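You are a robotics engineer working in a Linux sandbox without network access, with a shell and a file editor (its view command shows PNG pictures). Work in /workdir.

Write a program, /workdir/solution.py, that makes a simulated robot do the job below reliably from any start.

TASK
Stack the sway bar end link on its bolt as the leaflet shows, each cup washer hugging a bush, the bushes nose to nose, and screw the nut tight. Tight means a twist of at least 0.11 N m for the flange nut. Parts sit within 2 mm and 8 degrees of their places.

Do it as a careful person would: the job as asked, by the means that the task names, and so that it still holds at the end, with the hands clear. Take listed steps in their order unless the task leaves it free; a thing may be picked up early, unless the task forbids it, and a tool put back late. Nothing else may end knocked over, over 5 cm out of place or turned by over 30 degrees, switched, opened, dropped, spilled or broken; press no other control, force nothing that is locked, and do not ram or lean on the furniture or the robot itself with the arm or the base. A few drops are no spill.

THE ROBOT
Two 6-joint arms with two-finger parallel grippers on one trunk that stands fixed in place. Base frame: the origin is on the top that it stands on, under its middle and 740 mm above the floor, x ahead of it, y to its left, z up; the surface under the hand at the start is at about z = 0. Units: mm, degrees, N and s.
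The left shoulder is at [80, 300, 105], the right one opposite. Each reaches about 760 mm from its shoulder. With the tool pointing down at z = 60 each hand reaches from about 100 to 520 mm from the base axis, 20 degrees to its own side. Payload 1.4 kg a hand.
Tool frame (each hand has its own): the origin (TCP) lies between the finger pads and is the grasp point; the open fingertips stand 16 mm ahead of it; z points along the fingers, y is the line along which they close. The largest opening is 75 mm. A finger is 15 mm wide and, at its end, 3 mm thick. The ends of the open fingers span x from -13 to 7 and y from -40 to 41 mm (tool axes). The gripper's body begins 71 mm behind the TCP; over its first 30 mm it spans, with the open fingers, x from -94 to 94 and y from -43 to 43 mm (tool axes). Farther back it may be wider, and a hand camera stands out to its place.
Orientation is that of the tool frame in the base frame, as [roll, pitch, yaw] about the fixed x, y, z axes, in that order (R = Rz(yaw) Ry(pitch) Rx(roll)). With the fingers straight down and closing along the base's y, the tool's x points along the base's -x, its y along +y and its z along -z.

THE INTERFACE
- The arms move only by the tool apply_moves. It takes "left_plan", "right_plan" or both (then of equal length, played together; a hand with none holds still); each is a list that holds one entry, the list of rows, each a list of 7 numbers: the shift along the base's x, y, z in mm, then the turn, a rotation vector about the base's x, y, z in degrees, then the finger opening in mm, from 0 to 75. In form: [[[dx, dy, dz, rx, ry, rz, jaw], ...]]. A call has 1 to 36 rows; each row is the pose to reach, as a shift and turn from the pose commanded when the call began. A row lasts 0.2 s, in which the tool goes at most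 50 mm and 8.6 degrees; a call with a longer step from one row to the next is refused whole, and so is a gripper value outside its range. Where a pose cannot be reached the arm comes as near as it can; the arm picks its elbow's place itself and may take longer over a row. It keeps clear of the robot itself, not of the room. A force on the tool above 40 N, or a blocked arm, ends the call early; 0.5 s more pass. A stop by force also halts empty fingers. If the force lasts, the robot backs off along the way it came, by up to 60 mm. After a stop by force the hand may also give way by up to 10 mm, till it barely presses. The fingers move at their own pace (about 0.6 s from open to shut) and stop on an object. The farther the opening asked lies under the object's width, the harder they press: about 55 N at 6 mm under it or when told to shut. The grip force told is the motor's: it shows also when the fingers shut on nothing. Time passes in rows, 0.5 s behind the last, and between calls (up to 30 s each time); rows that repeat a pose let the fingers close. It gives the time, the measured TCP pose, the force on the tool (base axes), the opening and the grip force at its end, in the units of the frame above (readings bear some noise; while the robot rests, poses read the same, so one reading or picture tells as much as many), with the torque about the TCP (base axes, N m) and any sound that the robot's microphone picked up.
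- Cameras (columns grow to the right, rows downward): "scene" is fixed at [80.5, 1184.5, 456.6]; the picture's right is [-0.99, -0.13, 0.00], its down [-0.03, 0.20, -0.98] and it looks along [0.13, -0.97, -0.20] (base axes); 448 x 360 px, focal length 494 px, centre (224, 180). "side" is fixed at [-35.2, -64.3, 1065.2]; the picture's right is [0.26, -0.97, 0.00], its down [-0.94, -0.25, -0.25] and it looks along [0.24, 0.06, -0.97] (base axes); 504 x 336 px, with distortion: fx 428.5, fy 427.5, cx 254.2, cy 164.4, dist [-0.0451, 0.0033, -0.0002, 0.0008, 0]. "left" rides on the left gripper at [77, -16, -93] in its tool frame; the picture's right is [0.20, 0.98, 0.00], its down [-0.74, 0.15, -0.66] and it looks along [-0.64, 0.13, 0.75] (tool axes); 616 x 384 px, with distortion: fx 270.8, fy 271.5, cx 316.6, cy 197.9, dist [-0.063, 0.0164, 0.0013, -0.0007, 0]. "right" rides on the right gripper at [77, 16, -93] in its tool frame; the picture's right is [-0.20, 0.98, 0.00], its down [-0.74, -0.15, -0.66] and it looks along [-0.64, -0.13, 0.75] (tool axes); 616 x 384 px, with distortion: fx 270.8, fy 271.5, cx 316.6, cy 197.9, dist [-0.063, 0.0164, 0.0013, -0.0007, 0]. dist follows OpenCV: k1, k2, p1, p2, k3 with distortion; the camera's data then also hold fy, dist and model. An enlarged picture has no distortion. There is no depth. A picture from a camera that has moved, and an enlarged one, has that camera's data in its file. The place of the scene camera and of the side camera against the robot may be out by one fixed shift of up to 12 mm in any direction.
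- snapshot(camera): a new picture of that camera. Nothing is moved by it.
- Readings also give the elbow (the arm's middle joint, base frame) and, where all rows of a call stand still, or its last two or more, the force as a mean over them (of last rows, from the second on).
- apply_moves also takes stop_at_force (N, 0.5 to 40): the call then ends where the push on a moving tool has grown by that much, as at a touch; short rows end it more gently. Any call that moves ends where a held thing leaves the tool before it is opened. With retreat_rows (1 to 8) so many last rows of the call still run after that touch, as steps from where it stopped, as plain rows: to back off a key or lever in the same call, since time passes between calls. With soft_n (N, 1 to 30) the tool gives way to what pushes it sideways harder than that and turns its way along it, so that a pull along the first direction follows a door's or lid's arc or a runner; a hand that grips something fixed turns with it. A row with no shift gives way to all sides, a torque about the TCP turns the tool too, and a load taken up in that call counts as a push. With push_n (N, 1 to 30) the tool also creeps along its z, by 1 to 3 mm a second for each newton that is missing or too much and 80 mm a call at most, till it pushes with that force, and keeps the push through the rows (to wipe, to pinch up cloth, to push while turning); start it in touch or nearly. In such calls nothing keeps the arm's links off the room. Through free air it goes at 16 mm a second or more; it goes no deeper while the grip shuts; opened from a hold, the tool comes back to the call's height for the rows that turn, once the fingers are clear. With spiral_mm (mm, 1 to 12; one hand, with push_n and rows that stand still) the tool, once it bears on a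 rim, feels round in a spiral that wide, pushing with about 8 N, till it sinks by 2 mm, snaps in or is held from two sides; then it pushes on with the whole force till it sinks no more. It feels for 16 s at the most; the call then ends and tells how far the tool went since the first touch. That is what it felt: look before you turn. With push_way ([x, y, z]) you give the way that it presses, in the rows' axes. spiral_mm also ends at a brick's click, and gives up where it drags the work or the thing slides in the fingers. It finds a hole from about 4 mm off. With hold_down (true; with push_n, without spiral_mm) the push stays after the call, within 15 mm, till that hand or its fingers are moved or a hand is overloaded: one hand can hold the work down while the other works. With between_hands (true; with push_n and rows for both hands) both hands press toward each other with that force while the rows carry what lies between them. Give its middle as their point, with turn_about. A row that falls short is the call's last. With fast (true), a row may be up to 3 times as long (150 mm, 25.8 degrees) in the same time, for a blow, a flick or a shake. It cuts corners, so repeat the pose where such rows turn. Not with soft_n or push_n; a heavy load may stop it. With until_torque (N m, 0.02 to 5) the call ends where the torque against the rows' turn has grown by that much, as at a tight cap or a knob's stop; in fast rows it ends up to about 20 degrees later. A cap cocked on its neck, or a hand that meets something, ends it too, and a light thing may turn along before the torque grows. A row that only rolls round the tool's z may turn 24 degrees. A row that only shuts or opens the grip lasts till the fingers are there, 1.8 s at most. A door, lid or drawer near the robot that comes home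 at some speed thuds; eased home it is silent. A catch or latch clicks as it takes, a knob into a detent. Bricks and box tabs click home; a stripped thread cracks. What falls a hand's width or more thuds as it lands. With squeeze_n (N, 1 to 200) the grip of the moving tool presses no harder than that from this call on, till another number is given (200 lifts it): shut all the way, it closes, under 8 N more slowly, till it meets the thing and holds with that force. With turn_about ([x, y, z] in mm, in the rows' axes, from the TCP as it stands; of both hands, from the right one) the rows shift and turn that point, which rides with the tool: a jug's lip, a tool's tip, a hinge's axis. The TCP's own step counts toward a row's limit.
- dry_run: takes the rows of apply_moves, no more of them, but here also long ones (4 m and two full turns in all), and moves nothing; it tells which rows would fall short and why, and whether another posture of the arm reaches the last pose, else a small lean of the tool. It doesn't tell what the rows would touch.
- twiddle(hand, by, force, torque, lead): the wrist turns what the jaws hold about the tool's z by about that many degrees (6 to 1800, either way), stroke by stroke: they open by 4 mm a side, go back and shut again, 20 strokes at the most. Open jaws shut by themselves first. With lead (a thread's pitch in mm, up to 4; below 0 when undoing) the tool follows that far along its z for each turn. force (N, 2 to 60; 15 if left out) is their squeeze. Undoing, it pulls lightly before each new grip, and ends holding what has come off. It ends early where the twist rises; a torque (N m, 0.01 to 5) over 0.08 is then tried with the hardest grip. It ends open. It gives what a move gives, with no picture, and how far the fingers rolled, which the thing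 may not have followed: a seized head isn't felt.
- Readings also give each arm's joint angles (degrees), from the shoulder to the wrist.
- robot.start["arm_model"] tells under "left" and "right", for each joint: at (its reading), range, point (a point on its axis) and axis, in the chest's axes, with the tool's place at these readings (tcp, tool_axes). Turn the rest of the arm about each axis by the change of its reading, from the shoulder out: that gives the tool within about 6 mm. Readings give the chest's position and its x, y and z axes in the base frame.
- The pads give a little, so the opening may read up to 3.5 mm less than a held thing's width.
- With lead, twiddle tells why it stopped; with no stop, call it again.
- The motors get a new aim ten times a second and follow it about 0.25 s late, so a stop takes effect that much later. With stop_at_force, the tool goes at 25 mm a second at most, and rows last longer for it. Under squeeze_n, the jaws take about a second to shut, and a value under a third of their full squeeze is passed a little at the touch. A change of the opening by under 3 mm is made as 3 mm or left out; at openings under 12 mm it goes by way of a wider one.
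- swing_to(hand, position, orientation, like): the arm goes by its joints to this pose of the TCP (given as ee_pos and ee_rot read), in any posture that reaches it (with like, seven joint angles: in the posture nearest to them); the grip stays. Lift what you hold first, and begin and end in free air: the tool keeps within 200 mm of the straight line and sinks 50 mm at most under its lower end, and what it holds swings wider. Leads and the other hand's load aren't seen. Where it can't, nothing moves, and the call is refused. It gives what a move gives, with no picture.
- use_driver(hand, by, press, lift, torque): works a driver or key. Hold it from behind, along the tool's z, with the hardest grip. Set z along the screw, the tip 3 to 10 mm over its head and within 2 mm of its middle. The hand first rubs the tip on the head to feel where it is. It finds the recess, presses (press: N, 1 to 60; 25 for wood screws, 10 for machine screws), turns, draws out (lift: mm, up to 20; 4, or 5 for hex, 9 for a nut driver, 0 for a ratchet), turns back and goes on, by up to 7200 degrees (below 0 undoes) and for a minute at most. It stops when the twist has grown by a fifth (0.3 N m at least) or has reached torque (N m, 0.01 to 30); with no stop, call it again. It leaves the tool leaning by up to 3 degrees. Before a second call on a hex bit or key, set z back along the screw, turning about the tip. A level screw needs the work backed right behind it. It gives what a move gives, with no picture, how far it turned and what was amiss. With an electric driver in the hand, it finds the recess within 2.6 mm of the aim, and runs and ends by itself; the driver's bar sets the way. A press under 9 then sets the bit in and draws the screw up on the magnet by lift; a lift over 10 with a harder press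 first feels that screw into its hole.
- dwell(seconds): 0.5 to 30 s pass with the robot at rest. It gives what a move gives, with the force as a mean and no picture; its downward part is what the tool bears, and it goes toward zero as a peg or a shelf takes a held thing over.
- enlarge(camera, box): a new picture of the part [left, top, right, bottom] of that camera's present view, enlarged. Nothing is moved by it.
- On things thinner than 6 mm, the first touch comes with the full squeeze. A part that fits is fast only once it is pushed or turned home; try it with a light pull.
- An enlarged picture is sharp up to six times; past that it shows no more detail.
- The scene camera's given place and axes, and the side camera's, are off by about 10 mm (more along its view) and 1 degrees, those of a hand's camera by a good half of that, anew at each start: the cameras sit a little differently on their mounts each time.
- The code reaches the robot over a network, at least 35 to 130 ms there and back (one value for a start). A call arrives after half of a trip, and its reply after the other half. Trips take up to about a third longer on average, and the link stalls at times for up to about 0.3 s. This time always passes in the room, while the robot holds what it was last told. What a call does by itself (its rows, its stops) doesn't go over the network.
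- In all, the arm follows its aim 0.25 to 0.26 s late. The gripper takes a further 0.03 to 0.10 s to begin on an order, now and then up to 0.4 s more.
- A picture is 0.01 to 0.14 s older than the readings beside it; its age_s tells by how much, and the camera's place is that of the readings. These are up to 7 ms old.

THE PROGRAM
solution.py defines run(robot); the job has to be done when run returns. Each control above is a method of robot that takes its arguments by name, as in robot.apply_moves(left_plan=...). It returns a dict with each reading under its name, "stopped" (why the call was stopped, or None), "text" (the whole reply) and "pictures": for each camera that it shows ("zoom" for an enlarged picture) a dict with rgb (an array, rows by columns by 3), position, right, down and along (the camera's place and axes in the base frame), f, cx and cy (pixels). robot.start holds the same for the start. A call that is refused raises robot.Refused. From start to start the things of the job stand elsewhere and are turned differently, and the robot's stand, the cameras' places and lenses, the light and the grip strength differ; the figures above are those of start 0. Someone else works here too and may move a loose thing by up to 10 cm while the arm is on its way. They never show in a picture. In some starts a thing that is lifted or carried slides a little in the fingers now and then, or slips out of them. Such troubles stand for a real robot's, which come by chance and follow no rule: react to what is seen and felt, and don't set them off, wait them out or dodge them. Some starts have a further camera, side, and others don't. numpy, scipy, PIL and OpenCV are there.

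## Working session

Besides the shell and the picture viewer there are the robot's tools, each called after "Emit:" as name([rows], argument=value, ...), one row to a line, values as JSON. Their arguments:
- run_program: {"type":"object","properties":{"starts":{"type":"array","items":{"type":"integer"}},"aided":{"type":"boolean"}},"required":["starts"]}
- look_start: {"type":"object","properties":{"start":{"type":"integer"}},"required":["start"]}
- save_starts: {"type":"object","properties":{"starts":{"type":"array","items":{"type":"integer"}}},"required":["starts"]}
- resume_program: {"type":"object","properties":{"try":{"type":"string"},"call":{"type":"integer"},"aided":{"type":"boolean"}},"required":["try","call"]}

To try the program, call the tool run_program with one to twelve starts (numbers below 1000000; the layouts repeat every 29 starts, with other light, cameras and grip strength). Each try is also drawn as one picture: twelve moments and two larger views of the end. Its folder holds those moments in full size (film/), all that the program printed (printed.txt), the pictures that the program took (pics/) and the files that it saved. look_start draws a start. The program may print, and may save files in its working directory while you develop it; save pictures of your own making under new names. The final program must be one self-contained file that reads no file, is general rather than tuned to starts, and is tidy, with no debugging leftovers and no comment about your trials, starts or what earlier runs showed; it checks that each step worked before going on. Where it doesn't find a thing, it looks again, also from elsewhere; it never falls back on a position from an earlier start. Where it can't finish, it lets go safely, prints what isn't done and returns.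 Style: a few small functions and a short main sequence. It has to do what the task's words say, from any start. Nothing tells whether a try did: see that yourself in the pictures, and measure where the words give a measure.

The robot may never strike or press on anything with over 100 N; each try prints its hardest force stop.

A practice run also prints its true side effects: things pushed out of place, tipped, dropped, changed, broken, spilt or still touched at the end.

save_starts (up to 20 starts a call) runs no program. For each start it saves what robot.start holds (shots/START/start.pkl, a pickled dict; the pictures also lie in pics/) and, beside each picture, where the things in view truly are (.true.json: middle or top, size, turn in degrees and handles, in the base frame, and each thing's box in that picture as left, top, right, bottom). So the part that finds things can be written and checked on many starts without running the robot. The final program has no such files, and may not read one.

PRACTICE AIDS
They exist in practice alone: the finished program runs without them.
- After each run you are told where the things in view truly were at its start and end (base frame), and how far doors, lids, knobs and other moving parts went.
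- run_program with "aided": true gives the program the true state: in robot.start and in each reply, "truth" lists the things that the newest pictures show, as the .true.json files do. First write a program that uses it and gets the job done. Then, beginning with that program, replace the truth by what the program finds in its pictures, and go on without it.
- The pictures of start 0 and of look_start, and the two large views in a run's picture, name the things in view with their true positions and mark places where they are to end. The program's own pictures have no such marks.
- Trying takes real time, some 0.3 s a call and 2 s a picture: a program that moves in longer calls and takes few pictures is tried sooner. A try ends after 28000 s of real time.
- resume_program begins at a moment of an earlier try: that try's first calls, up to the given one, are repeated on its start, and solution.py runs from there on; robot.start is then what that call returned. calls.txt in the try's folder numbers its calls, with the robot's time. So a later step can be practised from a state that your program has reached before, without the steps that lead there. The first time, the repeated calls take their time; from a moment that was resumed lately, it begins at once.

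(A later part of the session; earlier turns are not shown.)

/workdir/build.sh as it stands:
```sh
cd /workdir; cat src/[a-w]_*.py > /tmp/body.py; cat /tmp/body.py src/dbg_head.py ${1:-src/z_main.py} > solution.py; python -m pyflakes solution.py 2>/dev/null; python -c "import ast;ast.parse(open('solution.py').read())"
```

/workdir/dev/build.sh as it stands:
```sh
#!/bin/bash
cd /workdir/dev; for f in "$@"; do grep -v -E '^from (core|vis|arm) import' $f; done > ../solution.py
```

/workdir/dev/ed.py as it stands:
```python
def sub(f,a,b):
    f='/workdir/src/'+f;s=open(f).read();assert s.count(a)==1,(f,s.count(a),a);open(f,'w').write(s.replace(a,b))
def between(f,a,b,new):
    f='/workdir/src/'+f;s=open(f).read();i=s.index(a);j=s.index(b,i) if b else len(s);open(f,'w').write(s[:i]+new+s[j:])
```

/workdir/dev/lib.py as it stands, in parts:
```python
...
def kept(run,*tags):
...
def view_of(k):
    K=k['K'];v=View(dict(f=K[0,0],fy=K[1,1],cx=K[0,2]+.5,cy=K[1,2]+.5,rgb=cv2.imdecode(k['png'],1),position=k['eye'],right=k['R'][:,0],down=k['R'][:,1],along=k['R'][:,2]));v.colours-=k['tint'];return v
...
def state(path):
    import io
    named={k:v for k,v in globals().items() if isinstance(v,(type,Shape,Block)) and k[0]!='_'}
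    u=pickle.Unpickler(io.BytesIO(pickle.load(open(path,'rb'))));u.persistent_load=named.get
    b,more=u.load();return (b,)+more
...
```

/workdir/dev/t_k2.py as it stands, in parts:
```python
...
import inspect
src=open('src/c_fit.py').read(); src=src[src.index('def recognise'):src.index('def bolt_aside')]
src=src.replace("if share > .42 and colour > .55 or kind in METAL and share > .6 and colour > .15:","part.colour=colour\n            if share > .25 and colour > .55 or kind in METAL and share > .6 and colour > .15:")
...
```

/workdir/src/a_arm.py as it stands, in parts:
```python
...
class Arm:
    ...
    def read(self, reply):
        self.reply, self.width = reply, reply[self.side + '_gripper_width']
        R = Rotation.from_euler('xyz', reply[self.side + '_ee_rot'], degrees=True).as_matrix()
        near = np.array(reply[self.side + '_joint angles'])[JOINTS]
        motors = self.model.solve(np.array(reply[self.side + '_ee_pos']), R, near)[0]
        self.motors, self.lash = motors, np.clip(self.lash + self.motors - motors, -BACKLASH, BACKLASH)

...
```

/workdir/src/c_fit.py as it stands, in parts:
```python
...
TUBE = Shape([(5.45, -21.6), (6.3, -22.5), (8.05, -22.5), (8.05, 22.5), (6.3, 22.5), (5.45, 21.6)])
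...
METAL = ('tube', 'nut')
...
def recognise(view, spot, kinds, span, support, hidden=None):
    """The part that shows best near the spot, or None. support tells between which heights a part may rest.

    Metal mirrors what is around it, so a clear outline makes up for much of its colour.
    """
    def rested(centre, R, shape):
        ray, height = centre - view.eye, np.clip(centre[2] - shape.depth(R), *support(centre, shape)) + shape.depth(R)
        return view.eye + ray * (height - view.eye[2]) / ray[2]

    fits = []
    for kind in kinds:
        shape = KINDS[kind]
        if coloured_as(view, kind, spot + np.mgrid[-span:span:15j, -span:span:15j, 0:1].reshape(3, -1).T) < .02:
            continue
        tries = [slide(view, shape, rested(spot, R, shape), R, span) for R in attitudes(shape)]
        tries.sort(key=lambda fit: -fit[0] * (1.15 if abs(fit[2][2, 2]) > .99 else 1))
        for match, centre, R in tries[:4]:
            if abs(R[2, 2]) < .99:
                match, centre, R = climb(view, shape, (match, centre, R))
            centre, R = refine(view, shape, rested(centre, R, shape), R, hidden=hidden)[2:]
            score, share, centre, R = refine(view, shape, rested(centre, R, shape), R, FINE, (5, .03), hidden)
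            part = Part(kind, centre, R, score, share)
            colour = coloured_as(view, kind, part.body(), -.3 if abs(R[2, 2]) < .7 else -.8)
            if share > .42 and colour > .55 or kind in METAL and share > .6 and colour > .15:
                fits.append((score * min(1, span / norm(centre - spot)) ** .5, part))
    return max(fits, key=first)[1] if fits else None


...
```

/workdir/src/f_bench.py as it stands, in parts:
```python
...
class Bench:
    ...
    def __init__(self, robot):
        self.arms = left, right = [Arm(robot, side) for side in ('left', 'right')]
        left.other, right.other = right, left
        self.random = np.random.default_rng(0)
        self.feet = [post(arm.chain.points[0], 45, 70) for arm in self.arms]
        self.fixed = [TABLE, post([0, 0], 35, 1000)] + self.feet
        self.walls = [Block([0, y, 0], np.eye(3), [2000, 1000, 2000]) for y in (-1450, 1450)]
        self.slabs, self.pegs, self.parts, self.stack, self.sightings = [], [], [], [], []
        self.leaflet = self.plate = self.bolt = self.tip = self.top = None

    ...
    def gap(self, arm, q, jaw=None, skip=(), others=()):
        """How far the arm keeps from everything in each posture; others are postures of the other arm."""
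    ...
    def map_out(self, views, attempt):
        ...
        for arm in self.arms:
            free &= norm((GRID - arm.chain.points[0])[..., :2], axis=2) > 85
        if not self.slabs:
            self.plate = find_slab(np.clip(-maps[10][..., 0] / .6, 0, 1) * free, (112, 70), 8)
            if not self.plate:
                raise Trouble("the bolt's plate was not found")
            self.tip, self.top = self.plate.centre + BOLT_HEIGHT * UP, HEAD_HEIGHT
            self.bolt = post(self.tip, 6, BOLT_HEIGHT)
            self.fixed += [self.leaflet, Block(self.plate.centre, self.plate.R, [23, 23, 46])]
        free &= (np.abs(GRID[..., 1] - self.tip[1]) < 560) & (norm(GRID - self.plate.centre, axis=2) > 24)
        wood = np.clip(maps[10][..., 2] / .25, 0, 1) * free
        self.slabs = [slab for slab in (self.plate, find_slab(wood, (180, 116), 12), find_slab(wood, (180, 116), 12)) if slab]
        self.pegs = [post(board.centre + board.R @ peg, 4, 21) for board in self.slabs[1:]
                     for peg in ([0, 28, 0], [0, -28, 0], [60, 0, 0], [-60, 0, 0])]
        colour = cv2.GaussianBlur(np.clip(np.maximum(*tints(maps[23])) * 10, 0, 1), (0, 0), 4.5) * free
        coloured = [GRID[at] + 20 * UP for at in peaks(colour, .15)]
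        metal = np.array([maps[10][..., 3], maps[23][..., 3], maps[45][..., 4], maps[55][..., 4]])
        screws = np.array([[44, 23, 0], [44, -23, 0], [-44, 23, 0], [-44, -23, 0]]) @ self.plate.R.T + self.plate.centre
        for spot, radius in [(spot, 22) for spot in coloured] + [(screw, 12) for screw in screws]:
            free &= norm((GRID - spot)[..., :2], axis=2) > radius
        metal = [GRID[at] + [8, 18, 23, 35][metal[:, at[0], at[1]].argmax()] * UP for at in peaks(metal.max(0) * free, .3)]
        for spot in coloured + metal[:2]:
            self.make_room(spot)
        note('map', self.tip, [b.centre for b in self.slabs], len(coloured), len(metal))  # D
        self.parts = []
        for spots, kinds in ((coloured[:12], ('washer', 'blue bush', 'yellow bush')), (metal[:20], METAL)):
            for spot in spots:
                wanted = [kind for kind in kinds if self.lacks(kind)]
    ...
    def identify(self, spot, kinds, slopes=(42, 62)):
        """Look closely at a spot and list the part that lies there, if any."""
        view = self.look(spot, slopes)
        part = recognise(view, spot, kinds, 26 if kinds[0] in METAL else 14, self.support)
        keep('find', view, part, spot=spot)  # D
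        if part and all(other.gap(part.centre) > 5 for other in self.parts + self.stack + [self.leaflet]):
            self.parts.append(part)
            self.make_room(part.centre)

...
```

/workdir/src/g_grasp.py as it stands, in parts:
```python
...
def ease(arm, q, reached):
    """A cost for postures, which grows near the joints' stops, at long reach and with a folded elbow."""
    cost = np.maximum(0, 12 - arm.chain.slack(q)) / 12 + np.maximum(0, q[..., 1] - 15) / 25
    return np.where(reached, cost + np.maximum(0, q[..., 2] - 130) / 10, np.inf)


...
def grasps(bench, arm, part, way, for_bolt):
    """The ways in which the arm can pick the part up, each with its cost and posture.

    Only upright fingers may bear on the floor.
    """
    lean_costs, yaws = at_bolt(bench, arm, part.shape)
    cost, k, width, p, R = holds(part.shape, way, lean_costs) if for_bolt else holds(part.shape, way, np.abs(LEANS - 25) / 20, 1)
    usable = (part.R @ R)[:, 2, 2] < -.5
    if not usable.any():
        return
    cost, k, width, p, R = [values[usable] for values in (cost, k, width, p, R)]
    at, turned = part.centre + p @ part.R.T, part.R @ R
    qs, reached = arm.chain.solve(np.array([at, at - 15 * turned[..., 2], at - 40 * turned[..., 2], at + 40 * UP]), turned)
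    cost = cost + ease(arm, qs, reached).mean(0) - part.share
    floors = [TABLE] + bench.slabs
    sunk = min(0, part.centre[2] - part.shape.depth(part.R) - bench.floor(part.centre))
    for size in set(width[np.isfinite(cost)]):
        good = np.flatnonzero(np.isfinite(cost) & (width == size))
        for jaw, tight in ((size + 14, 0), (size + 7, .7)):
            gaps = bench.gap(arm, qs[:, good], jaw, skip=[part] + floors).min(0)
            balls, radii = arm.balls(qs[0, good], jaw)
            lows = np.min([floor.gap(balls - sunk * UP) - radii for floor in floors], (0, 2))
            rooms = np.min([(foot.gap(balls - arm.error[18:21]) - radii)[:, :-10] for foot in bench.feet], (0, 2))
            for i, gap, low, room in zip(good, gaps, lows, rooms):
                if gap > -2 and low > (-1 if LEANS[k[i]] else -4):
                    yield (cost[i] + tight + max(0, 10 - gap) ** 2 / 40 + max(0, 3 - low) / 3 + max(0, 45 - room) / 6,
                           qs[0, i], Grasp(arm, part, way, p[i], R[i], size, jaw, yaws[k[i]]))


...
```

View /workdir/dev/m.png

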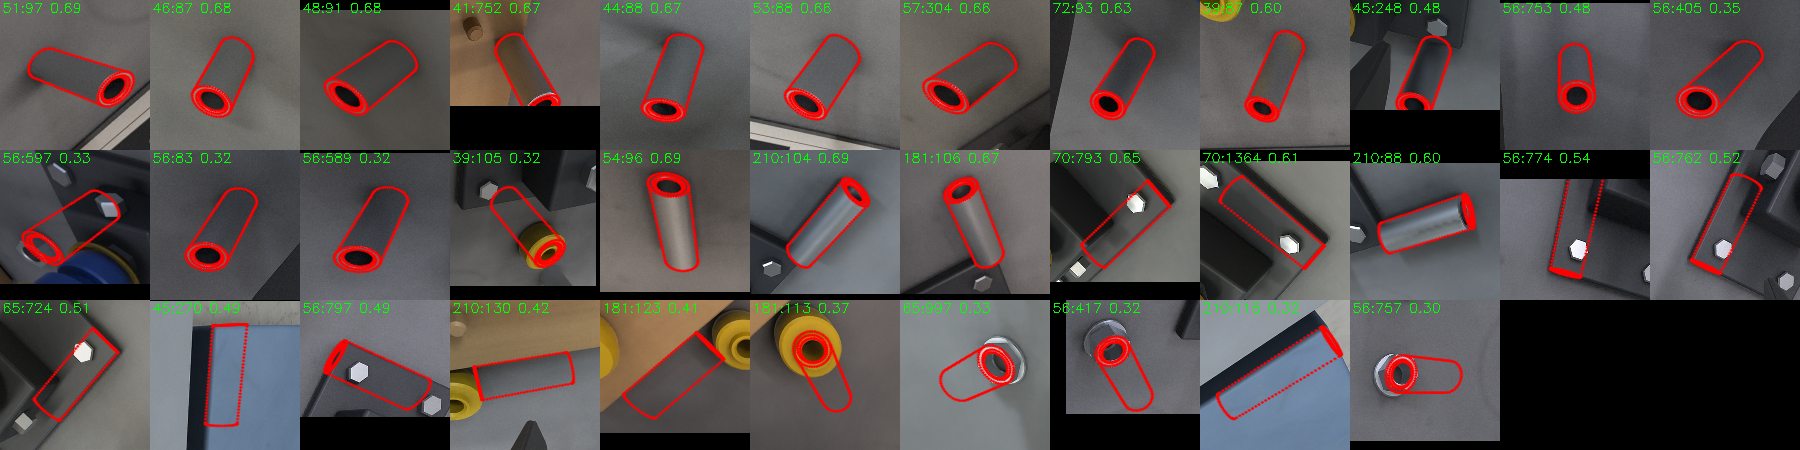

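```bash
cd /workdir; grep -h "before tube\|held tube\|seat tube" runs/030_start56/log.txt | cut -c1-120; echo; grep -h "before tube" runs/030*/log.txt runs/025*/log.txt| awk '{print $NF}' | sort -n | head -5;  grep -h "seat tube" runs/030*/log.txt runs/025*/log.txt| awk '{print $NF}' | sort -n | head -8
cat > /tmp/e.py <<'E'
exec(open('/workdir/dev/ed.py').read())
sub('c_fit.py',"""            if share > .42 and colour > .55 or kind in METAL and share > .6 and colour > .15:
""","""            least = .31 if shape is TUBE and abs(R[2, 2]) > .99 else .42
            if share > least and colour > .55 or kind in METAL and share > .6 and colour > .15:
""")
sub('c_fit.py',"""    Metal mirrors what is around it, so a clear outline makes up for much of its colour.
""","""    Metal mirrors what is around it: a standing tube's sides may be faint, and a clear outline makes up for the colour.
""")
sub('f_bench.py',"""        screws = np.array([[44, 23, 0], [44, -23, 0], [-44, 23, 0], [-44, -23, 0]]) @ self.plate.R.T + self.plate.centre
        for spot, radius in [(spot, 22) for spot in coloured] + [(screw, 12) for screw in screws]:
""","""        for spot, radius in [(spot, 22) for spot in coloured] + [(screw, 12) for screw in self.screws]:
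""")
sub('f_bench.py',"""            self.fixed += [self.leaflet,""","""            self.screws = self.plate.centre + np.array([[x, y, 12] for x in (-44, 44) for y in (-23, 23)]) @ self.plate.R.T
            self.fixed += [self.leaflet,""")
sub('f_bench.py',"self.leaflet = self.plate = self.bolt =","self.leaflet = self.plate = self.screws = self.bolt =")
sub('f_bench.py',"""        if part and all(other.gap(part.centre) > 5 for other in self.parts + self.stack + [self.leaflet]):
            self.parts.append(part)
""","""        if not part or part.shape is TUBE and part.gap(self.screws).min() < 1:
            return
        if all(other.gap(part.centre) > 5 for other in self.parts + self.stack + [self.leaflet]):
            self.parts.append(part)
""")
sub('g_grasp.py',"cost = cost + ease(arm, qs, reached).mean(0) - part.share","cost = cost + ease(arm, qs, reached).mean(0) - part.share + 10 * max(0, .58 - part.share)")
E
python /tmp/e.py
cat > dev/t_k4.py <<'E'
exec(open('/workdir/dev/lib.py').read())
for run,call in (('030_start70',793),('030_start70',1364),('030_start56',774),('030_start56',762),('030_start56',797),('030_start56',597),('025_start65',724),('030_start210',104),('030_start210',88),('030_start181',106),('025_start54',96),('025_start45',248),('030_start56',83)):
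    b,=state(f'runs/{run}/state_0.pkl'); sc=b.plate.centre + np.array([[x, y, 12] for x in (-44, 44) for y in (-23, 23)]) @ b.plate.R.T
    k,=[k for k in kept(run,'find') if k['call']==call]
    p=recognise(view_of(k),k['spot'],['tube'],26,b.support); print(run,call,p and (round(p.share,2),p.gap(sc).min().round(1)))
E
python dev/t_k4.py
```

```text
[642 110] seat tube [309.33  75.2  109.11] [-0.01  0.02  1.  ] 0.26
[645 110] seat tube [309.65  75.13 109.46] [0.01 0.01 1.  ] 0.23
[648 111] seat tube [310.65  75.45 111.29] [ 0.03 -0.01  1.  ] 0.19
[811 139] seat tube [309.78  75.39 110.05] [ 0.02 -0.01  1.  ] 0.18
[814 140] seat tube [310.08  74.98 109.15] [0.01 0.   1.  ] 0.25
[817 140] seat tube [310.25  74.83 110.7 ] [0.   0.01 1.  ] 0.15
[825 143] before tube [ 277.92 -311.41   15.4 ] [ 0.02  0.01 -1.  ] 0.59
[833 143] held tube [309.18  69.66 242.46] [-0.01 -0.   -1.  ] 0.84
[837 144] held tube [308.53  73.21 218.45] [-0.   -0.01 -1.  ] 0.81
[840 144] held tube [307.27  72.61 217.32] [-0.01 -0.01 -1.  ] 0.81
[850 145] seat tube [305.76  71.01 105.63] [-0.02 -0.02  1.  ] 0.64
[853 145] seat tube [307.58  73.25 109.16] [ 0.06 -0.06  1.  ] 0.63

0.53
0.54
0.54
0.54
0.59
0.15
0.15
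0.18
0.19
0.19
0.19
0.21
0.23
030_start70 793 (np.float64(0.65), np.float64(4.4))
030_start70 1364 (np.float64(0.61), np.float64(4.1))
030_start56 774 (np.float64(0.54), np.float64(-0.8))
030_start56 762 (np.float64(0.52), np.float64(3.4))
030_start56 797 (np.float64(0.49), np.float64(-0.5))
030_start56 597 (np.float64(0.33), np.float64(16.0))
025_start65 724 (np.float64(0.51), np.float64(-0.8))
030_start210 104 (np.float64(0.69), np.float64(11.2))
030_start210 88 (np.float64(0.6), np.float64(13.3))
030_start181 106 (np.float64(0.67), np.float64(10.3))
025_start54 96 (np.float64(0.69), np.float64(52.7))
025_start45 248 (np.float64(0.48), np.float64(4.8))
030_start56 83 (np.float64(0.32), np.float64(327.6))
```

```bash
cd /workdir; cat > /tmp/e.py <<'E'
exec(open('/workdir/dev/ed.py').read())
sub('f_bench.py',"""        if not part or part.shape is TUBE and part.gap(self.screws).min() < 1:
            return
""","""        if not part or part.shape is TUBE and abs(part.R[2, 2]) < .7 and part.gap(self.screws).min() < 6:
            return
""")
sub('f_bench.py','''"""Look closely at a spot and list the part that lies there, if any."""''','''"""Look closely at a spot and list the part that lies there, if any. The plate's screwed corners mimic a lying tube."""''')
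E
python /tmp/e.py; sh build.sh
```

```text
(no output)
```

Emit:
run_program(starts=[85,99,114,128,58,59,60,62,63,64,66,67])

```text
start 85: the program ran to its end; ended at 1117 s after 579 calls; force stops 0; side effects: none; picture: runs/031_start85/film.png
truly, at the start (base frame, mm): cup washer middle [212.0, 386.0, 27.0], turned -92.0 degrees; blue link bush middle [204.0, -57.0, 10.0], turned 74.0 degrees; blue link bush middle [327.0, -231.0, 22.0], turned -81.0 degrees; cup washer middle [211.0, 326.0, 24.0], turned -92.0 degrees; spacer tube middle [274.0, -308.0, 23.0], turned 54.0 degrees; cup washer middle [267.0, 325.0, 27.0], turned -92.0 degrees; yellow link bush middle [222.0, 133.0, 10.0], turned 73.0 degrees; yellow link bush middle [382.0, -222.0, 22.0], turned -81.0 degrees; cup washer middle [268.0, 385.0, 24.0], turned -92.0 degrees; flange nut middle [345.0, -23.0, 6.0], turned 72.0 degrees; end link leaflet middle [545.0, 202.0, 133.0], turned -98.0 degrees; bush board middle [345.0, -167.0, 11.0], turned -81.0 degrees; washer board middle [239.0, 326.0, 15.0], turned -92.0 degrees
truly, at the end (base frame, mm): cup washer middle [305.0, 70.0, 135.0], turned -83.0 degrees; blue link bush middle [305.0, 70.0, 56.0], turned 120.0 degrees; blue link bush middle [305.0, 70.0, 75.0], turned 8.0 degrees; cup washer middle [305.0, 71.0, 172.0], turned 130.0 degrees; spacer tube middle [305.0, 70.0, 110.0], turned -176.0 degrees; cup washer middle [305.0, 69.0, 47.0], turned 137.0 degrees; yellow link bush middle [305.0, 70.0, 144.0], turned -13.0 degrees; yellow link bush middle [305.0, 70.0, 163.0], turned -35.0 degrees; cup washer middle [305.0, 70.0, 84.0], turned -94.0 degrees; flange nut middle [305.0, 70.0, 181.0], turned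 111.0 degrees; washer board middle [238.0, 325.0, 15.0], turned -92.0 degrees; bush board middle [344.0, -168.0, 11.0], turned -82.0 degrees; end link leaflet middle [545.0, 202.0, 133.0], turned -98.0 degrees
The end link is stacked and its nut is tight.

start 99: the program ran to its end; ended at 1071 s after 586 calls; force stops 0; side effects: none; picture: runs/031_start99/film.png
truly, at the start (base frame, mm): cup washer middle [170.0, 445.0, 27.0], turned -90.0 degrees; blue link bush middle [375.0, 189.0, 10.0], turned -10.0 degrees; blue link bush middle [172.0, -71.0, 22.0], turned -115.0 degrees; cup washer middle [170.0, 385.0, 24.0], turned -90.0 degrees; spacer tube middle [183.0, 8.0, 35.0], turned -78.0 degrees; cup washer middle [226.0, 386.0, 27.0], turned -90.0 degrees; yellow link bush middle [416.0, -142.0, 10.0], turned -38.0 degrees; yellow link bush middle [222.0, -94.0, 22.0], turned -115.0 degrees; cup washer middle [226.0, 446.0, 24.0], turned -90.0 degrees; flange nut middle [396.0, 435.0, 6.0], turned -172.0 degrees; washer board middle [198.0, 385.0, 15.0], turned -90.0 degrees; bush board middle [222.0, -28.0, 11.0], turned -115.0 degrees; nylon cam middle [360.0, 1005.0, 13.0], turned -90.0 degrees
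truly, at the end (base frame, mm): cup washer middle [305.0, 170.0, 135.0], turned -87.0 degrees; blue link bush middle [305.0, 170.0, 56.0], turned 48.0 degrees; blue link bush middle [305.0, 170.0, 75.0], turned -81.0 degrees; cup washer middle [305.0, 170.0, 172.0], turned -68.0 degrees; spacer tube middle [305.0, 170.0, 110.0], turned 36.0 degrees; cup washer middle [305.0, 170.0, 47.0], turned -69.0 degrees; yellow link bush middle [305.0, 170.0, 144.0], turned -39.0 degrees; yellow link bush middle [305.0, 170.0, 163.0], turned -78.0 degrees; cup washer middle [305.0, 170.0, 84.0], turned -70.0 degrees; flange nut middle [305.0, 170.0, 181.0], turned 125.0 degrees; washer board middle [198.0, 385.0, 15.0], turned -90.0 degrees; bush board middle [222.0, -28.0, 11.0], turned -115.0 degrees; end link leaflet middle [592.0, 223.0, 133.0], turned -88.0 degrees
The end link is stacked and its nut is tight.

start 114: the program ran to its end; ended at 1142 s after 612 calls; force stops 0; side effects: none; picture: runs/031_start114/film.png
truly, at the start (base frame, mm): cup washer middle [212.0, 386.0, 27.0], turned -92.0 degrees; blue link bush middle [204.0, -57.0, 10.0], turned 74.0 degrees; blue link bush middle [327.0, -231.0, 22.0], turned -81.0 degrees; cup washer middle [211.0, 326.0, 24.0], turned -92.0 degrees; spacer tube middle [274.0, -308.0, 23.0], turned 54.0 degrees; cup washer middle [267.0, 325.0, 27.0], turned -92.0 degrees; yellow link bush middle [222.0, 133.0, 10.0], turned 73.0 degrees; yellow link bush middle [382.0, -222.0, 22.0], turned -81.0 degrees; cup washer middle [268.0, 385.0, 24.0], turned -92.0 degrees; flange nut middle [345.0, -23.0, 6.0], turned 72.0 degrees; end link leaflet middle [545.0, 202.0, 133.0], turned -98.0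 degrees; bush board middle [345.0, -167.0, 11.0], turned -81.0 degrees; washer board middle [239.0, 326.0, 15.0], turned -92.0 degrees
truly, at the end (base frame, mm): cup washer middle [305.0, 70.0, 135.0], turned -79.0 degrees; blue link bush middle [305.0, 70.0, 56.0], turned 123.0 degrees; blue link bush middle [305.0, 70.0, 75.0], turned 15.0 degrees; cup washer middle [306.0, 70.0, 172.0], turned 138.0 degrees; spacer tube middle [304.0, 70.0, 110.0], turned -146.0 degrees; cup washer middle [305.0, 70.0, 47.0], turned 140.0 degrees; yellow link bush middle [305.0, 70.0, 144.0], turned -7.0 degrees; yellow link bush middle [305.0, 70.0, 163.0], turned -48.0 degrees; cup washer middle [305.0, 70.0, 84.0], turned -93.0 degrees; flange nut middle [305.0, 70.0, 181.0], turned 29.0 degrees; washer board middle [237.0, 326.0, 15.0], turned -92.0 degrees; bush board middle [344.0, -168.0, 11.0], turned -82.0 degrees; end link leaflet middle [545.0, 202.0, 133.0], turned -98.0 degrees
The end link is stacked and its nut is tight.

start 128: the program ran to its end; ended at 1061 s after 567 calls; force stops 0; side effects: none; picture: runs/031_start128/film.png
truly, at the start (base frame, mm): cup washer middle [170.0, 445.0, 27.0], turned -90.0 degrees; blue link bush middle [375.0, 189.0, 10.0], turned -10.0 degrees; blue link bush middle [172.0, -71.0, 22.0], turned -115.0 degrees; cup washer middle [170.0, 385.0, 24.0], turned -90.0 degrees; spacer tube middle [183.0, 8.0, 35.0], turned -78.0 degrees; cup washer middle [226.0, 386.0, 27.0], turned -90.0 degrees; yellow link bush middle [416.0, -142.0, 10.0], turned -38.0 degrees; yellow link bush middle [222.0, -94.0, 22.0], turned -115.0 degrees; cup washer middle [226.0, 446.0, 24.0], turned -90.0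 degrees; flange nut middle [396.0, 435.0, 6.0], turned -172.0 degrees; washer board middle [198.0, 385.0, 15.0], turned -90.0 degrees; bush board middle [222.0, -28.0, 11.0], turned -115.0 degrees; nylon cam middle [360.0, 1005.0, 13.0], turned -90.0 degrees
truly, at the end (base frame, mm): cup washer middle [305.0, 170.0, 135.0], turned -87.0 degrees; blue link bush middle [305.0, 170.0, 56.0], turned 48.0 degrees; blue link bush middle [305.0, 170.0, 75.0], turned -82.0 degrees; cup washer middle [305.0, 170.0, 172.0], turned -66.0 degrees; spacer tube middle [305.0, 170.0, 110.0], turned 44.0 degrees; cup washer middle [305.0, 170.0, 47.0], turned -64.0 degrees; yellow link bush middle [305.0, 170.0, 144.0], turned 50.0 degrees; yellow link bush middle [305.0, 170.0, 163.0], turned -86.0 degrees; cup washer middle [305.0, 170.0, 84.0], turned -72.0 degrees; flange nut middle [305.0, 170.0, 181.0], turned 65.0 degrees; washer board middle [196.0, 383.0, 15.0], turned -89.0 degrees; bush board middle [222.0, -27.0, 11.0], turned -116.0 degrees; end link leaflet middle [592.0, 223.0, 133.0], turned -88.0 degrees
The end link is stacked and its nut is tight.

start 58: the program ran to its end; ended at 1585 s after 945 calls; force stops 0; side effects: none; picture: runs/031_start58/film.png
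truly, at the start (base frame, mm): cup washer middle [306.0, 252.0, 27.0], turned -94.0 degrees; blue link bush middle [384.0, -118.0, 10.0], turned -152.0 degrees; blue link bush middle [224.0, -257.0, 22.0], turned -100.0 degrees; cup washer middle [302.0, 192.0, 24.0], turned -94.0 degrees; spacer tube middle [238.0, -70.0, 23.0], turned -84.0 degrees; cup washer middle [358.0, 188.0, 27.0], turned -94.0 degrees; yellow link bush middle [284.0, 48.0, 14.0], turned 17.0 degrees; yellow link bush middle [280.0, -267.0, 22.0], turned -100.0 degrees; cup washer middle [362.0, 248.0, 24.0], turned -94.0 degrees; flange nut middle [241.0, 60.0, 6.0], turned -175.0 degrees; washer board middle [330.0, 190.0, 15.0], turned -94.0 degrees; bush board middle [263.0, -203.0, 11.0], turned -100.0 degrees; end link leaflet middle [580.0, -142.0, 133.0], turned -88.0 degrees
truly, at the end (base frame, mm): cup washer middle [305.0, -29.0, 135.0], turned 164.0 degrees; blue link bush middle [305.0, -30.0, 56.0], turned 4.0 degrees; blue link bush middle [305.0, -30.0, 75.0], turned 8.0 degrees; cup washer middle [305.0, -30.0, 84.0], turned -60.0 degrees; spacer tube middle [305.0, -31.0, 110.0], turned -12.0 degrees; cup washer middle [304.0, -30.0, 48.0], turned -158.0 degrees; yellow link bush middle [305.0, -30.0, 144.0], turned -36.0 degrees; yellow link bush middle [305.0, -30.0, 163.0], turned -134.0 degrees; cup washer middle [305.0, -30.0, 172.0], turned 178.0 degrees; flange nut middle [305.0, -30.0, 181.0], turned 176.0 degrees; bush board middle [262.0, -204.0, 11.0], turned -101.0 degrees; washer board middle [329.0, 191.0, 15.0], turned -94.0 degrees; end link leaflet middle [580.0, -142.0, 133.0], turned -88.0 degrees
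Attempt 1: the blue bush slipped in the fingers.
Attempt 1: the yellow bush slipped in the fingers.
The end link is stacked and its nut is tight.

start 59: the program ran to its end; ended at 1108 s after 579 calls; force stops 0; side effects: none; picture: runs/031_start59/film.png
truly, at the start (base frame, mm): cup washer middle [159.0, 456.0, 27.0], turned -55.0 degrees; blue link bush middle [250.0, 12.0, 14.0], turned 94.0 degrees; blue link bush middle [297.0, -96.0, 22.0], turned -89.0 degrees; cup washer middle [194.0, 406.0, 24.0], turned -55.0 degrees; spacer tube middle [204.0, 35.0, 23.0], turned 6.0 degrees; cup washer middle [240.0, 439.0, 27.0], turned -55.0 degrees; yellow link bush middle [199.0, -7.0, 10.0], turned -74.0 degrees; yellow link bush middle [353.0, -95.0, 22.0], turned -89.0 degrees; cup washer middle [205.0, 488.0, 24.0], turned -55.0 degrees; flange nut middle [440.0, 571.0, 6.0], turned -51.0 degrees; washer board middle [217.0, 423.0, 15.0], turned -55.0 degrees; bush board middle [324.0, -35.0, 11.0], turned -89.0 degrees; nylon cam middle [360.0, 1005.0, 13.0], turned -90.0 degrees
truly, at the end (base frame, mm): cup washer middle [305.0, 170.0, 135.0], turned -60.0 degrees; blue link bush middle [305.0, 170.0, 56.0], turned -7.0 degrees; blue link bush middle [305.0, 170.0, 75.0], turned -76.0 degrees; cup washer middle [305.0, 171.0, 172.0], turned -33.0 degrees; spacer tube middle [304.0, 170.0, 110.0], turned -9.0 degrees; cup washer middle [305.0, 170.0, 47.0], turned -39.0 degrees; yellow link bush middle [305.0, 170.0, 144.0], turned 4.0 degrees; yellow link bush middle [305.0, 170.0, 163.0], turned -79.0 degrees; cup washer middle [305.0, 170.0, 84.0], turned -73.0 degrees; flange nut middle [305.0, 170.0, 181.0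], turned -113.0 degrees; washer board middle [216.0, 421.0, 15.0], turned -54.0 degrees; end link leaflet middle [522.0, 160.0, 133.0], turned -96.0 degrees; bush board middle [324.0, -35.0, 11.0], turned -90.0 degrees
The end link is stacked and its nut is tight.

start 60: the program ran to its end; ended at 1201 s after 645 calls; force stops 0; side effects: none; picture: runs/031_start60/film.png
truly, at the start (base frame, mm): cup washer middle [345.0, 230.0, 27.0], turned -123.0 degrees; blue link bush middle [224.0, -127.0, 10.0], turned -15.0 degrees; blue link bush middle [354.0, -334.0, 22.0], turned -66.0 degrees; cup washer middle [313.0, 179.0, 24.0], turned -123.0 degrees; spacer tube middle [367.0, -12.0, 23.0], turned -50.0 degrees; cup washer middle [360.0, 149.0, 27.0], turned -123.0 degrees; yellow link bush middle [434.0, -211.0, 10.0], turned 97.0 degrees; yellow link bush middle [405.0, -311.0, 22.0], turned -66.0 degrees; cup washer middle [392.0, 199.0, 24.0], turned -123.0 degrees; flange nut middle [265.0, -80.0, 11.0], turned 31.0 degrees; bush board middle [355.0, -268.0, 11.0], turned -66.0 degrees; washer board middle [336.0, 164.0, 15.0], turned -123.0 degrees; end link leaflet middle [594.0, 19.0, 133.0], turned -94.0 degrees
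truly, at the end (base frame, mm): cup washer middle [305.0, -30.0, 48.0], turned -107.0 degrees; blue link bush middle [305.0, -30.0, 56.0], turned 69.0 degrees; blue link bush middle [305.0, -30.0, 75.0], turned -43.0 degrees; cup washer middle [305.0, -30.0, 84.0], turned 158.0 degrees; spacer tube middle [305.0, -30.0, 110.0], turned -97.0 degrees; cup washer middle [305.0, -30.0, 135.0], turned -172.0 degrees; yellow link bush middle [305.0, -30.0, 144.0], turned -39.0 degrees; yellow link bush middle [305.0, -30.0, 163.0], turned -29.0 degrees; cup washer middle [305.0, -30.0, 172.0], turned -106.0 degrees; flange nut middle [305.0, -30.0, 181.0], turned -59.0 degrees; bush board middle [354.0, -267.0, 11.0], turned -66.0 degrees; washer board middle [335.0, 165.0, 15.0], turned -123.0 degrees
The end link is stacked and its nut is tight.

start 62: the program ran to its end; ended at 1030 s after 698 calls; force stops 0; side effects: none; picture: runs/031_start62/film.png
truly, at the start (base frame, mm): cup washer middle [286.0, 223.0, 27.0], turned -80.0 degrees; blue link bush middle [340.0, 14.0, 10.0], turned -140.0 degrees; blue link bush middle [345.0, -354.0, 22.0], turned -83.0 degrees; cup washer middle [296.0, 164.0, 24.0], turned -80.0 degrees; spacer tube middle [398.0, -85.0, 23.0], turned -131.0 degrees; cup washer middle [351.0, 174.0, 27.0], turned -80.0 degrees; yellow link bush middle [217.0, -177.0, 10.0], turned -126.0 degrees; yellow link bush middle [401.0, -347.0, 22.0], turned -83.0 degrees; cup washer middle [341.0, 233.0, 24.0], turned -80.0 degrees; flange nut middle [299.0, -133.0, 14.0], turned -37.0 degrees; bush board middle [366.0, -291.0, 11.0], turned -83.0 degrees; washer board middle [324.0, 169.0, 15.0], turned -80.0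 degrees; end link leaflet middle [565.0, -43.0, 133.0], turned -87.0 degrees
truly, at the end (base frame, mm): cup washer middle [305.0, -80.0, 47.0], turned 162.0 degrees; blue link bush middle [305.0, -80.0, 56.0], turned -133.0 degrees; blue link bush middle [305.0, -80.0, 75.0], turned -81.0 degrees; cup washer middle [305.0, -80.0, 84.0], turned 176.0 degrees; spacer tube middle [305.0, -80.0, 110.0], turned -126.0 degrees; cup washer middle [305.0, -80.0, 135.0], turned -164.0 degrees; yellow link bush middle [305.0, -80.0, 144.0], turned -36.0 degrees; yellow link bush middle [548.0, -270.0, 10.0], turned 25.0 degrees; cup washer middle [340.0, 234.0, 24.0], turned -80.0 degrees; flange nut middle [299.0, -133.0, 14.0], turned -37.0 degrees; bush board middle [365.0, -291.0, 11.0], turned -83.0 degrees; washer board middle [322.0, 170.0, 15.0], turned -80.0 degrees; end link leaflet middle [565.0, -43.0, 133.0], turned -87.0 degrees
Attempt 1: the yellow bush slipped in the fingers.
Attempt 2: no yellow bush lies where a hand can take it.
Attempt 3: no yellow bush lies where a hand can take it.
Attempt 4: no yellow bush lies where a hand can take it.
Attempt 5: no yellow bush lies where a hand can take it.
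Not done. Still to fit: yellow bush, washer, nut

start 63: the program ran to its end; ended at 1104 s after 588 calls; force stops 0; side effects: none; picture: runs/031_start63/film.png
truly, at the start (base frame, mm): cup washer middle [168.0, 466.0, 27.0], turned -81.0 degrees; blue link bush middle [425.0, 210.0, 10.0], turned 136.0 degrees; blue link bush middle [297.0, -120.0, 22.0], turned -90.0 degrees; cup washer middle [177.0, 407.0, 24.0], turned -81.0 degrees; spacer tube middle [239.0, -69.0, 23.0], turned 18.0 degrees; cup washer middle [232.0, 415.0, 27.0], turned -81.0 degrees; yellow link bush middle [415.0, -56.0, 10.0], turned -1.0 degrees; yellow link bush middle [353.0, -120.0, 22.0], turned -90.0 degrees; cup washer middle [223.0, 474.0, 24.0], turned -81.0 degrees; flange nut middle [359.0, 247.0, 6.0], turned -107.0 degrees; washer board middle [205.0, 411.0, 15.0], turned -81.0 degrees; bush board middle [325.0, -60.0, 11.0], turned -90.0 degrees; nylon cam middle [360.0, 1005.0, 13.0], turned -90.0 degrees
truly, at the end (base frame, mm): cup washer middle [305.0, 170.0, 135.0], turned -81.0 degrees; blue link bush middle [305.0, 170.0, 56.0], turned 153.0 degrees; blue link bush middle [305.0, 170.0, 75.0], turned -75.0 degrees; cup washer middle [305.0, 171.0, 172.0], turned -68.0 degrees; spacer tube middle [305.0, 170.0, 110.0], turned 48.0 degrees; cup washer middle [305.0, 170.0, 47.0], turned -60.0 degrees; yellow link bush middle [305.0, 170.0, 144.0], turned 13.0 degrees; yellow link bush middle [305.0, 170.0, 163.0], turned -82.0 degrees; cup washer middle [305.0, 170.0, 84.0], turned -71.0 degrees; flange nut middle [305.0, 170.0, 181.0], turned -114.0 degrees; washer board middle [203.0, 409.0, 15.0], turned -81.0 degrees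; bush board middle [324.0, -60.0, 11.0], turned -90.0 degrees; end link leaflet middle [576.0, 262.0, 133.0], turned -89.0 degrees
The end link is stacked and its nut is tight.

start 64: the program ran to its end; ended at 1014 s after 557 calls; force stops 0; side effects: none; picture: runs/031_start64/film.png
truly, at the start (base frame, mm): cup washer middle [240.0, 268.0, 27.0], turned -89.0 degrees; blue link bush middle [359.0, -76.0, 10.0], turned -110.0 degrees; blue link bush middle [287.0, -281.0, 22.0], turned -83.0 degrees; cup washer middle [241.0, 208.0, 24.0], turned -89.0 degrees; spacer tube middle [216.0, -31.0, 23.0], turned 121.0 degrees; cup washer middle [297.0, 209.0, 27.0], turned -89.0 degrees; yellow link bush middle [340.0, 73.0, 10.0], turned -136.0 degrees; yellow link bush middle [343.0, -274.0, 22.0], turned -83.0 degrees; cup washer middle [296.0, 269.0, 24.0], turned -89.0 degrees; flange nut middle [383.0, 248.0, 6.0], turned 159.0 degrees; bush board middle [307.0, -218.0, 11.0], turned -83.0 degrees; washer board middle [269.0, 209.0, 15.0], turned -89.0 degrees; end link leaflet middle [565.0, 82.0, 133.0], turned -101.0 degrees
truly, at the end (base frame, mm): cup washer middle [305.0, -30.0, 135.0], turned 148.0 degrees; blue link bush middle [305.0, -30.0, 56.0], turned -95.0 degrees; blue link bush middle [305.0, -30.0, 75.0], turned -94.0 degrees; cup washer middle [305.0, -30.0, 84.0], turned -35.0 degrees; spacer tube middle [306.0, -30.0, 110.0], turned 167.0 degrees; cup washer middle [305.0, -30.0, 48.0], turned -41.0 degrees; yellow link bush middle [305.0, -30.0, 144.0], turned -170.0 degrees; yellow link bush middle [305.0, -30.0, 163.0], turned -1.0 degrees; cup washer middle [304.0, -30.0, 172.0], turned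 164.0 degrees; flange nut middle [305.0, -30.0, 181.0], turned -167.0 degrees; bush board middle [306.0, -218.0, 11.0], turned -83.0 degrees; washer board middle [267.0, 209.0, 15.0], turned -89.0 degrees; end link leaflet middle [565.0, 82.0, 133.0], turned -101.0 degrees
The end link is stacked and its nut is tight.

start 66: the program ran to its end; ended at 1120 s after 584 calls; force stops 0; side effects: none; picture: runs/031_start66/film.png
truly, at the start (base frame, mm): cup washer middle [169.0, 174.0, 27.0], turned -86.0 degrees; blue link bush middle [438.0, -438.0, 10.0], turned 127.0 degrees; blue link bush middle [301.0, -383.0, 22.0], turned -91.0 degrees; cup washer middle [173.0, 114.0, 24.0], turned -86.0 degrees; spacer tube middle [219.0, -382.0, 23.0], turned -56.0 degrees; cup washer middle [229.0, 118.0, 27.0], turned -86.0 degrees; yellow link bush middle [313.0, -179.0, 20.0], turned 14.0 degrees; yellow link bush middle [357.0, -384.0, 22.0], turned -91.0 degrees; cup washer middle [225.0, 178.0, 24.0], turned -86.0 degrees; flange nut middle [305.0, 5.0, 6.0], turned -120.0 degrees; bush board middle [330.0, -323.0, 11.0], turned -91.0 degrees; end link leaflet middle [587.0, -128.0, 133.0], turned -90.0 degrees; washer board middle [201.0, 116.0, 15.0], turned -86.0 degrees
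truly, at the end (base frame, mm): cup washer middle [306.0, -130.0, 135.0], turned -82.0 degrees; blue link bush middle [305.0, -130.0, 56.0], turned 177.0 degrees; blue link bush middle [305.0, -130.0, 75.0], turned -116.0 degrees; cup washer middle [306.0, -130.0, 84.0], turned -130.0 degrees; spacer tube middle [305.0, -130.0, 110.0], turned -74.0 degrees; cup washer middle [305.0, -130.0, 48.0], turned -112.0 degrees; yellow link bush middle [305.0, -130.0, 144.0], turned -41.0 degrees; yellow link bush middle [305.0, -130.0, 163.0], turned -68.0 degrees; cup washer middle [305.0, -130.0, 172.0], turned -102.0 degrees; flange nut middle [305.0, -130.0, 181.0], turned -173.0 degrees; bush board middle [328.0, -322.0, 11.0], turned -92.0 degrees; washer board middle [200.0, 116.0, 15.0], turned -86.0 degrees; end link leaflet middle [587.0, -128.0, 133.0], turned -90.0 degrees
The end link is stacked and its nut is tight.

start 67: the program ran to its end; ended at 1622 s after 1022 calls; force stops 0; side effects: none; picture: runs/031_start67/film.png
truly, at the start (base frame, mm): cup washer middle [209.0, 338.0, 27.0], turned -64.0 degrees; blue link bush middle [327.0, 110.0, 20.0], turned -152.0 degrees; blue link bush middle [331.0, -226.0, 22.0], turned -89.0 degrees; cup washer middle [236.0, 284.0, 24.0], turned -64.0 degrees; spacer tube middle [401.0, 51.0, 23.0], turned 1.0 degrees; cup washer middle [286.0, 309.0, 27.0], turned -64.0 degrees; yellow link bush middle [221.0, -93.0, 10.0], turned 31.0 degrees; yellow link bush middle [387.0, -224.0, 22.0], turned -89.0 degrees; cup washer middle [259.0, 363.0, 24.0], turned -64.0 degrees; flange nut middle [262.0, 214.0, 18.0], turned -168.0 degrees; bush board middle [357.0, -165.0, 11.0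], turned -89.0 degrees; washer board middle [261.0, 297.0, 15.0], turned -64.0 degrees; end link leaflet middle [553.0, 63.0, 133.0], turned -96.0 degrees
truly, at the end (base frame, mm): cup washer middle [305.0, 70.0, 135.0], turned 166.0 degrees; blue link bush middle [305.0, 70.0, 56.0], turned -78.0 degrees; blue link bush middle [305.0, 70.0, 75.0], turned 6.0 degrees; cup washer middle [305.0, 70.0, 84.0], turned -15.0 degrees; spacer tube middle [304.0, 70.0, 110.0], turned 2.0 degrees; cup washer middle [305.0, 70.0, 48.0], turned -27.0 degrees; yellow link bush middle [305.0, 70.0, 144.0], turned 58.0 degrees; yellow link bush middle [305.0, 70.0, 163.0], turned -64.0 degrees; cup washer middle [305.0, 69.0, 172.0], turned -176.0 degrees; flange nut middle [305.0, 70.0, 181.0], turned -130.0 degrees; washer board middle [259.0, 297.0, 15.0], turned -63.0 degrees; bush board middle [357.0, -165.0, 11.0], turned -89.0 degrees; end link leaflet middle [553.0, 63.0, 133.0], turned -96.0 degrees
Attempt 1: no washer lies where a hand can take it.
Attempt 2: no washer lies where a hand can take it.
Attempt 3: no washer lies where a hand can take it.
Attempt 4: no washer lies where a hand can take it.
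The end link is stacked and its nut is tight.
```

```bash
cd /workdir; grep -v "travel" runs/031_start62/log.txt | tail -62 | cut -c1-170; echo; grep -n "TROUBLE\|find washer\|refused\|plan" runs/031_start67/log.txt | cut -c1-170 | awk 'NR<60'
```

```text
[276 48] plan yellow bush 1 True right -0.03 [ 212.45 -180.88    9.86] [ 53.85 -10.67 138.2   55.82 119.25 100.54] 42.0 42.55 30.0 [-0.   -0.   12.87]
[280 48] before yellow bush [ 211.96 -179.41    8.9 ] [0.02 0.   1.  ] 0.81
[282 48] made up [-0.4   0.13  0.43] [0.7, 0.8, 1.2]
[283 48] gripped 27.1 54.4 [ 0.57 -0.6   0.51] [-0.1, -0.4, 0.3]
[287 48] stand by [23.53 14.27 93.52 62.76 50.37 24.87] 0.59
[290 49] held yellow bush [301.83 -87.16 224.78] [0.   0.01 1.  ] 0.84
[294 50] held yellow bush [303.61 -81.45 205.13] [-0.  0.  1.] 0.79
[294 50] beside yellow bush [303.55 -81.57 205.59] [-0.  0.  1.] 0.72
[294 50] align [-0.61  0.52] 0.24 [-0.3  0.1] [303.08 -81.22 188.  ] [ 0.57 -0.24  7.63] 7.7 [ 0.38 -0.27 -0.35]
[294 50] aligned [ 0.52 -0.52 -0.32]
[295 50] entered [-0.03  0.11  0.1 ] [0.0, 0.6, 1.3]
[296 50] on yellow bush [303.06 -81.35 187.24] [ 0. -0.  1.] 0.83
[296 50] on [  0.04  -0.06 -10.32] 0.24
[297 50] carried [-0.67 -0.05  0.83] [0.3, 0.7, 1.4] [-0.05, 0.01, 0.03]
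[300 50] look [303.08 -81.22 144.3 ] left 0.12
[301 50] seat yellow bush [302.53 -80.58 142.73] [ 0.01 -0.01  1.  ] 0.69
[301 50] seat [-0.31 -0.1  -1.96] 0.94
[301 50] checkpoint 7 301
[301 51] stand by [23.53 14.27 93.52 62.76 50.37 24.87] 0.04
[302 51] plan yellow bush -1 True right -0.36 [ 395.74 -352.07   20.08] [-11.27   2.44 125.99  23.53  79.09 -20.85] 42.0 42.56 30.0 [-1.   -0.   11.13]
[307 51] before yellow bush [ 395.48 -351.93   20.02] [-0.02 -0.01 -1.  ] 0.8
[309 51] made up [-0.44  0.25  0.57] [-0.5, -0.4, 1.1]
[310 51] gripped 27.4 53.7 [-0.19  0.16  0.32] [-0.1, -1.0, 2.8]
[313 51] stopped right stopped in row 6 (right hand): the held thing left the tool; the commanded pose is now the measured one [  4.    -7.21  96.21  51.45  85.75 -14.51]
[313 51] TROUBLE the yellow bush slipped in the fingers
[313 51] checkpoint trouble313 313
[400 58] map [303.08 -81.22 188.  ] [array([304., -78.,   0.]), array([ 362., -294.,    0.]), array([322., 166.,   0.])] 2 28
[400 58] look [340. 230.  20.] left 0.71
[403 58] find washer [338.31 232.91  23.54] [-0.01 -0.   -1.  ] 0.81
[403 59] look [ 532. -278.   20.] right 1.0
[406 59] find yellow bush [ 544.39 -276.5     6.64] [0.   0.01 1.  ] 0.81
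[406 59] look [ 298. -136.   18.] right 0.82
[409 60] find nut [ 295.53 -136.01   12.04] [ 0.   -0.02  1.  ] 0.67
[409 62] TROUBLE no yellow bush lies where a hand can take it
[409 62] checkpoint trouble409 409
[496 68] map [303.08 -81.22 188.  ] [array([304., -78.,   0.]), array([ 362., -292.,    0.]), array([322., 168.,   0.])] 2 28
[496 68] look [340. 230.  20.] left 0.79
[499 68] find washer [338.17 232.69  24.25] [-0. -0. -1.] 0.79
[499 69] look [ 536. -278.   20.] right 1.28
[502 69] find yellow bush [ 543.81 -275.73    8.27] [0.01 0.   1.  ] 0.81
[502 69] look [ 296. -132.   18.] right 0.96
[506 70] find nut [ 295.41 -136.52   12.99] [-0.   -0.01  1.  ] 0.66
[506 71] TROUBLE no yellow bush lies where a hand can take it
[506 71] checkpoint trouble506 506
[590 77] map [303.08 -81.22 188.  ] [array([304., -78.,   0.]), array([ 362., -292.,    0.]), array([322., 168.,   0.])] 2 26
[590 77] look [340. 230.  20.] left 0.73
[593 78] find washer [338.23 233.39  23.45] [-0.01 -0.   -1.  ] 0.79
[593 78] look [ 530. -278.   20.] right 1.06
[596 78] find yellow bush [ 543.97 -275.85    6.59] [0.01 0.01 1.  ] 0.81
[596 79] look [ 298. -134.    8.] right 0.92
[599 79] find nut [ 295.55 -135.76   12.43] [-0.01 -0.01  1.  ] 0.69
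[599 81] TROUBLE no yellow bush lies where a hand can take it
[599 81] checkpoint trouble599 599
[683 88] map [303.08 -81.22 188.  ] [array([304., -78.,   0.]), array([322., 168.,   0.]), array([ 362., -292.,    0.])] 2 26
[683 88] look [340. 230.  20.] left 0.7
[686 88] find washer [338.24 232.42  24.09] [-0.01 -0.   -1.  ] 0.8
[686 89] look [ 530. -276.   20.] right 1.02
[689 89] find yellow bush [ 544.19 -276.07    7.11] [0.   0.01 1.  ] 0.81
[689 89] look [ 294. -134.   18.] right 0.79
[692 90] find nut [ 295.37 -136.07   12.82] [-0.   -0.01  1.  ] 0.67
[692 92] TROUBLE no yellow bush lies where a hand can take it
[692 92] checkpoint trouble692 692

18:[75 20] find washer [293.29 306.76  27.94] [ 0. -0.  1.] 0.84
21:[79 21] find washer [215.03 336.5   29.12] [ 0.01 -0.01  1.  ] 0.8
24:[82 21] find washer [241.46 283.15  25.95] [-0.  0. -1.] 0.79
34:[91 25] plan washer 1 True left -0.82 [293.29 306.76  27.94] [-13.68  -6.07 131.04  57.91  61.52 -94.09] 47.3 -43.64 30.0 [ 0.85  0.   10.34]
60:[124 29] plan blue bush 1 True left 0.48 [334.32 107.93  19.12] [ 22.66  21.66 104.23  62.95  52.31 -94.96] 42.0 -43.49 50.0 [0.27 0.   9.64]
84:[154 31] plan blue bush -1 True right 0.26 [ 337.39 -228.76   20.76] [ 26.33  -0.18 129.45  39.9  120.86  63.99] 42.0 54.9 35.0 [-1.07 -0.   11.18]
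110:[186 36] plan washer -1 True left 0.13 [241.46 283.15  25.95] [ -10.14  -15.61  139.91   62.31   62.05 -101.81] 47.3 -43.51 30.0 [-1.85  0.    8.16]
136:[218 39] plan tube 1 True left -0.63 [409.09  47.85  20.75] [ 34.78  20.29 102.76  30.06  83.66 -11.53] 30.0 -43.48 30.0 [ 4.5   0.   15.66]
159:[252 42] plan washer 1 True left 0.44 [215.03 336.5   29.12] [  6.6  -24.96 143.76  64.88 121.39  95.92] 47.3 -43.47 30.0 [ 0.85  0.   12.84]
183:[282 46] plan yellow bush 1 True left -0.44 [227.71 -95.02   9.24] [ 67.52  19.34 108.37  22.56  89.48  -1.36] 42.0 -43.48 30.0 [-0.    0.   12.87]
206:[312 50] plan yellow bush -1 True right 0.11 [ 393.06 -228.34   21.4 ] [  8.26   1.17 129.89  20.24  77.27 -16.89] 42.0 54.87 35.0 [-1.07  0.   11.18]
227:[340 52] TROUBLE no washer lies where a hand can take it
273:[436 60] TROUBLE no washer lies where a hand can take it
376:[595 81] TROUBLE no washer lies where a hand can take it
425:[695 90] TROUBLE no washer lies where a hand can take it
458:[782 96] find washer [265.23 360.53  26.12] [ 0.03  0.03 -1.  ] 0.83
466:[789 99] plan washer -1 True left 0.5 [265.23 360.53  26.12] [ -1.98 -22.77 145.48  43.39 120.37  64.67] 47.3 -43.48 30.0 [-1.85  0.    8.16]
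488:[818 101] plan nut 1 True left -0.01 [269.24 211.64  16.82] [ 10.69  -6.74 133.06  57.4   61.44 -98.4 ] 31.0 -13.49 30.0 [ 1.7  -0.   15.81]
```

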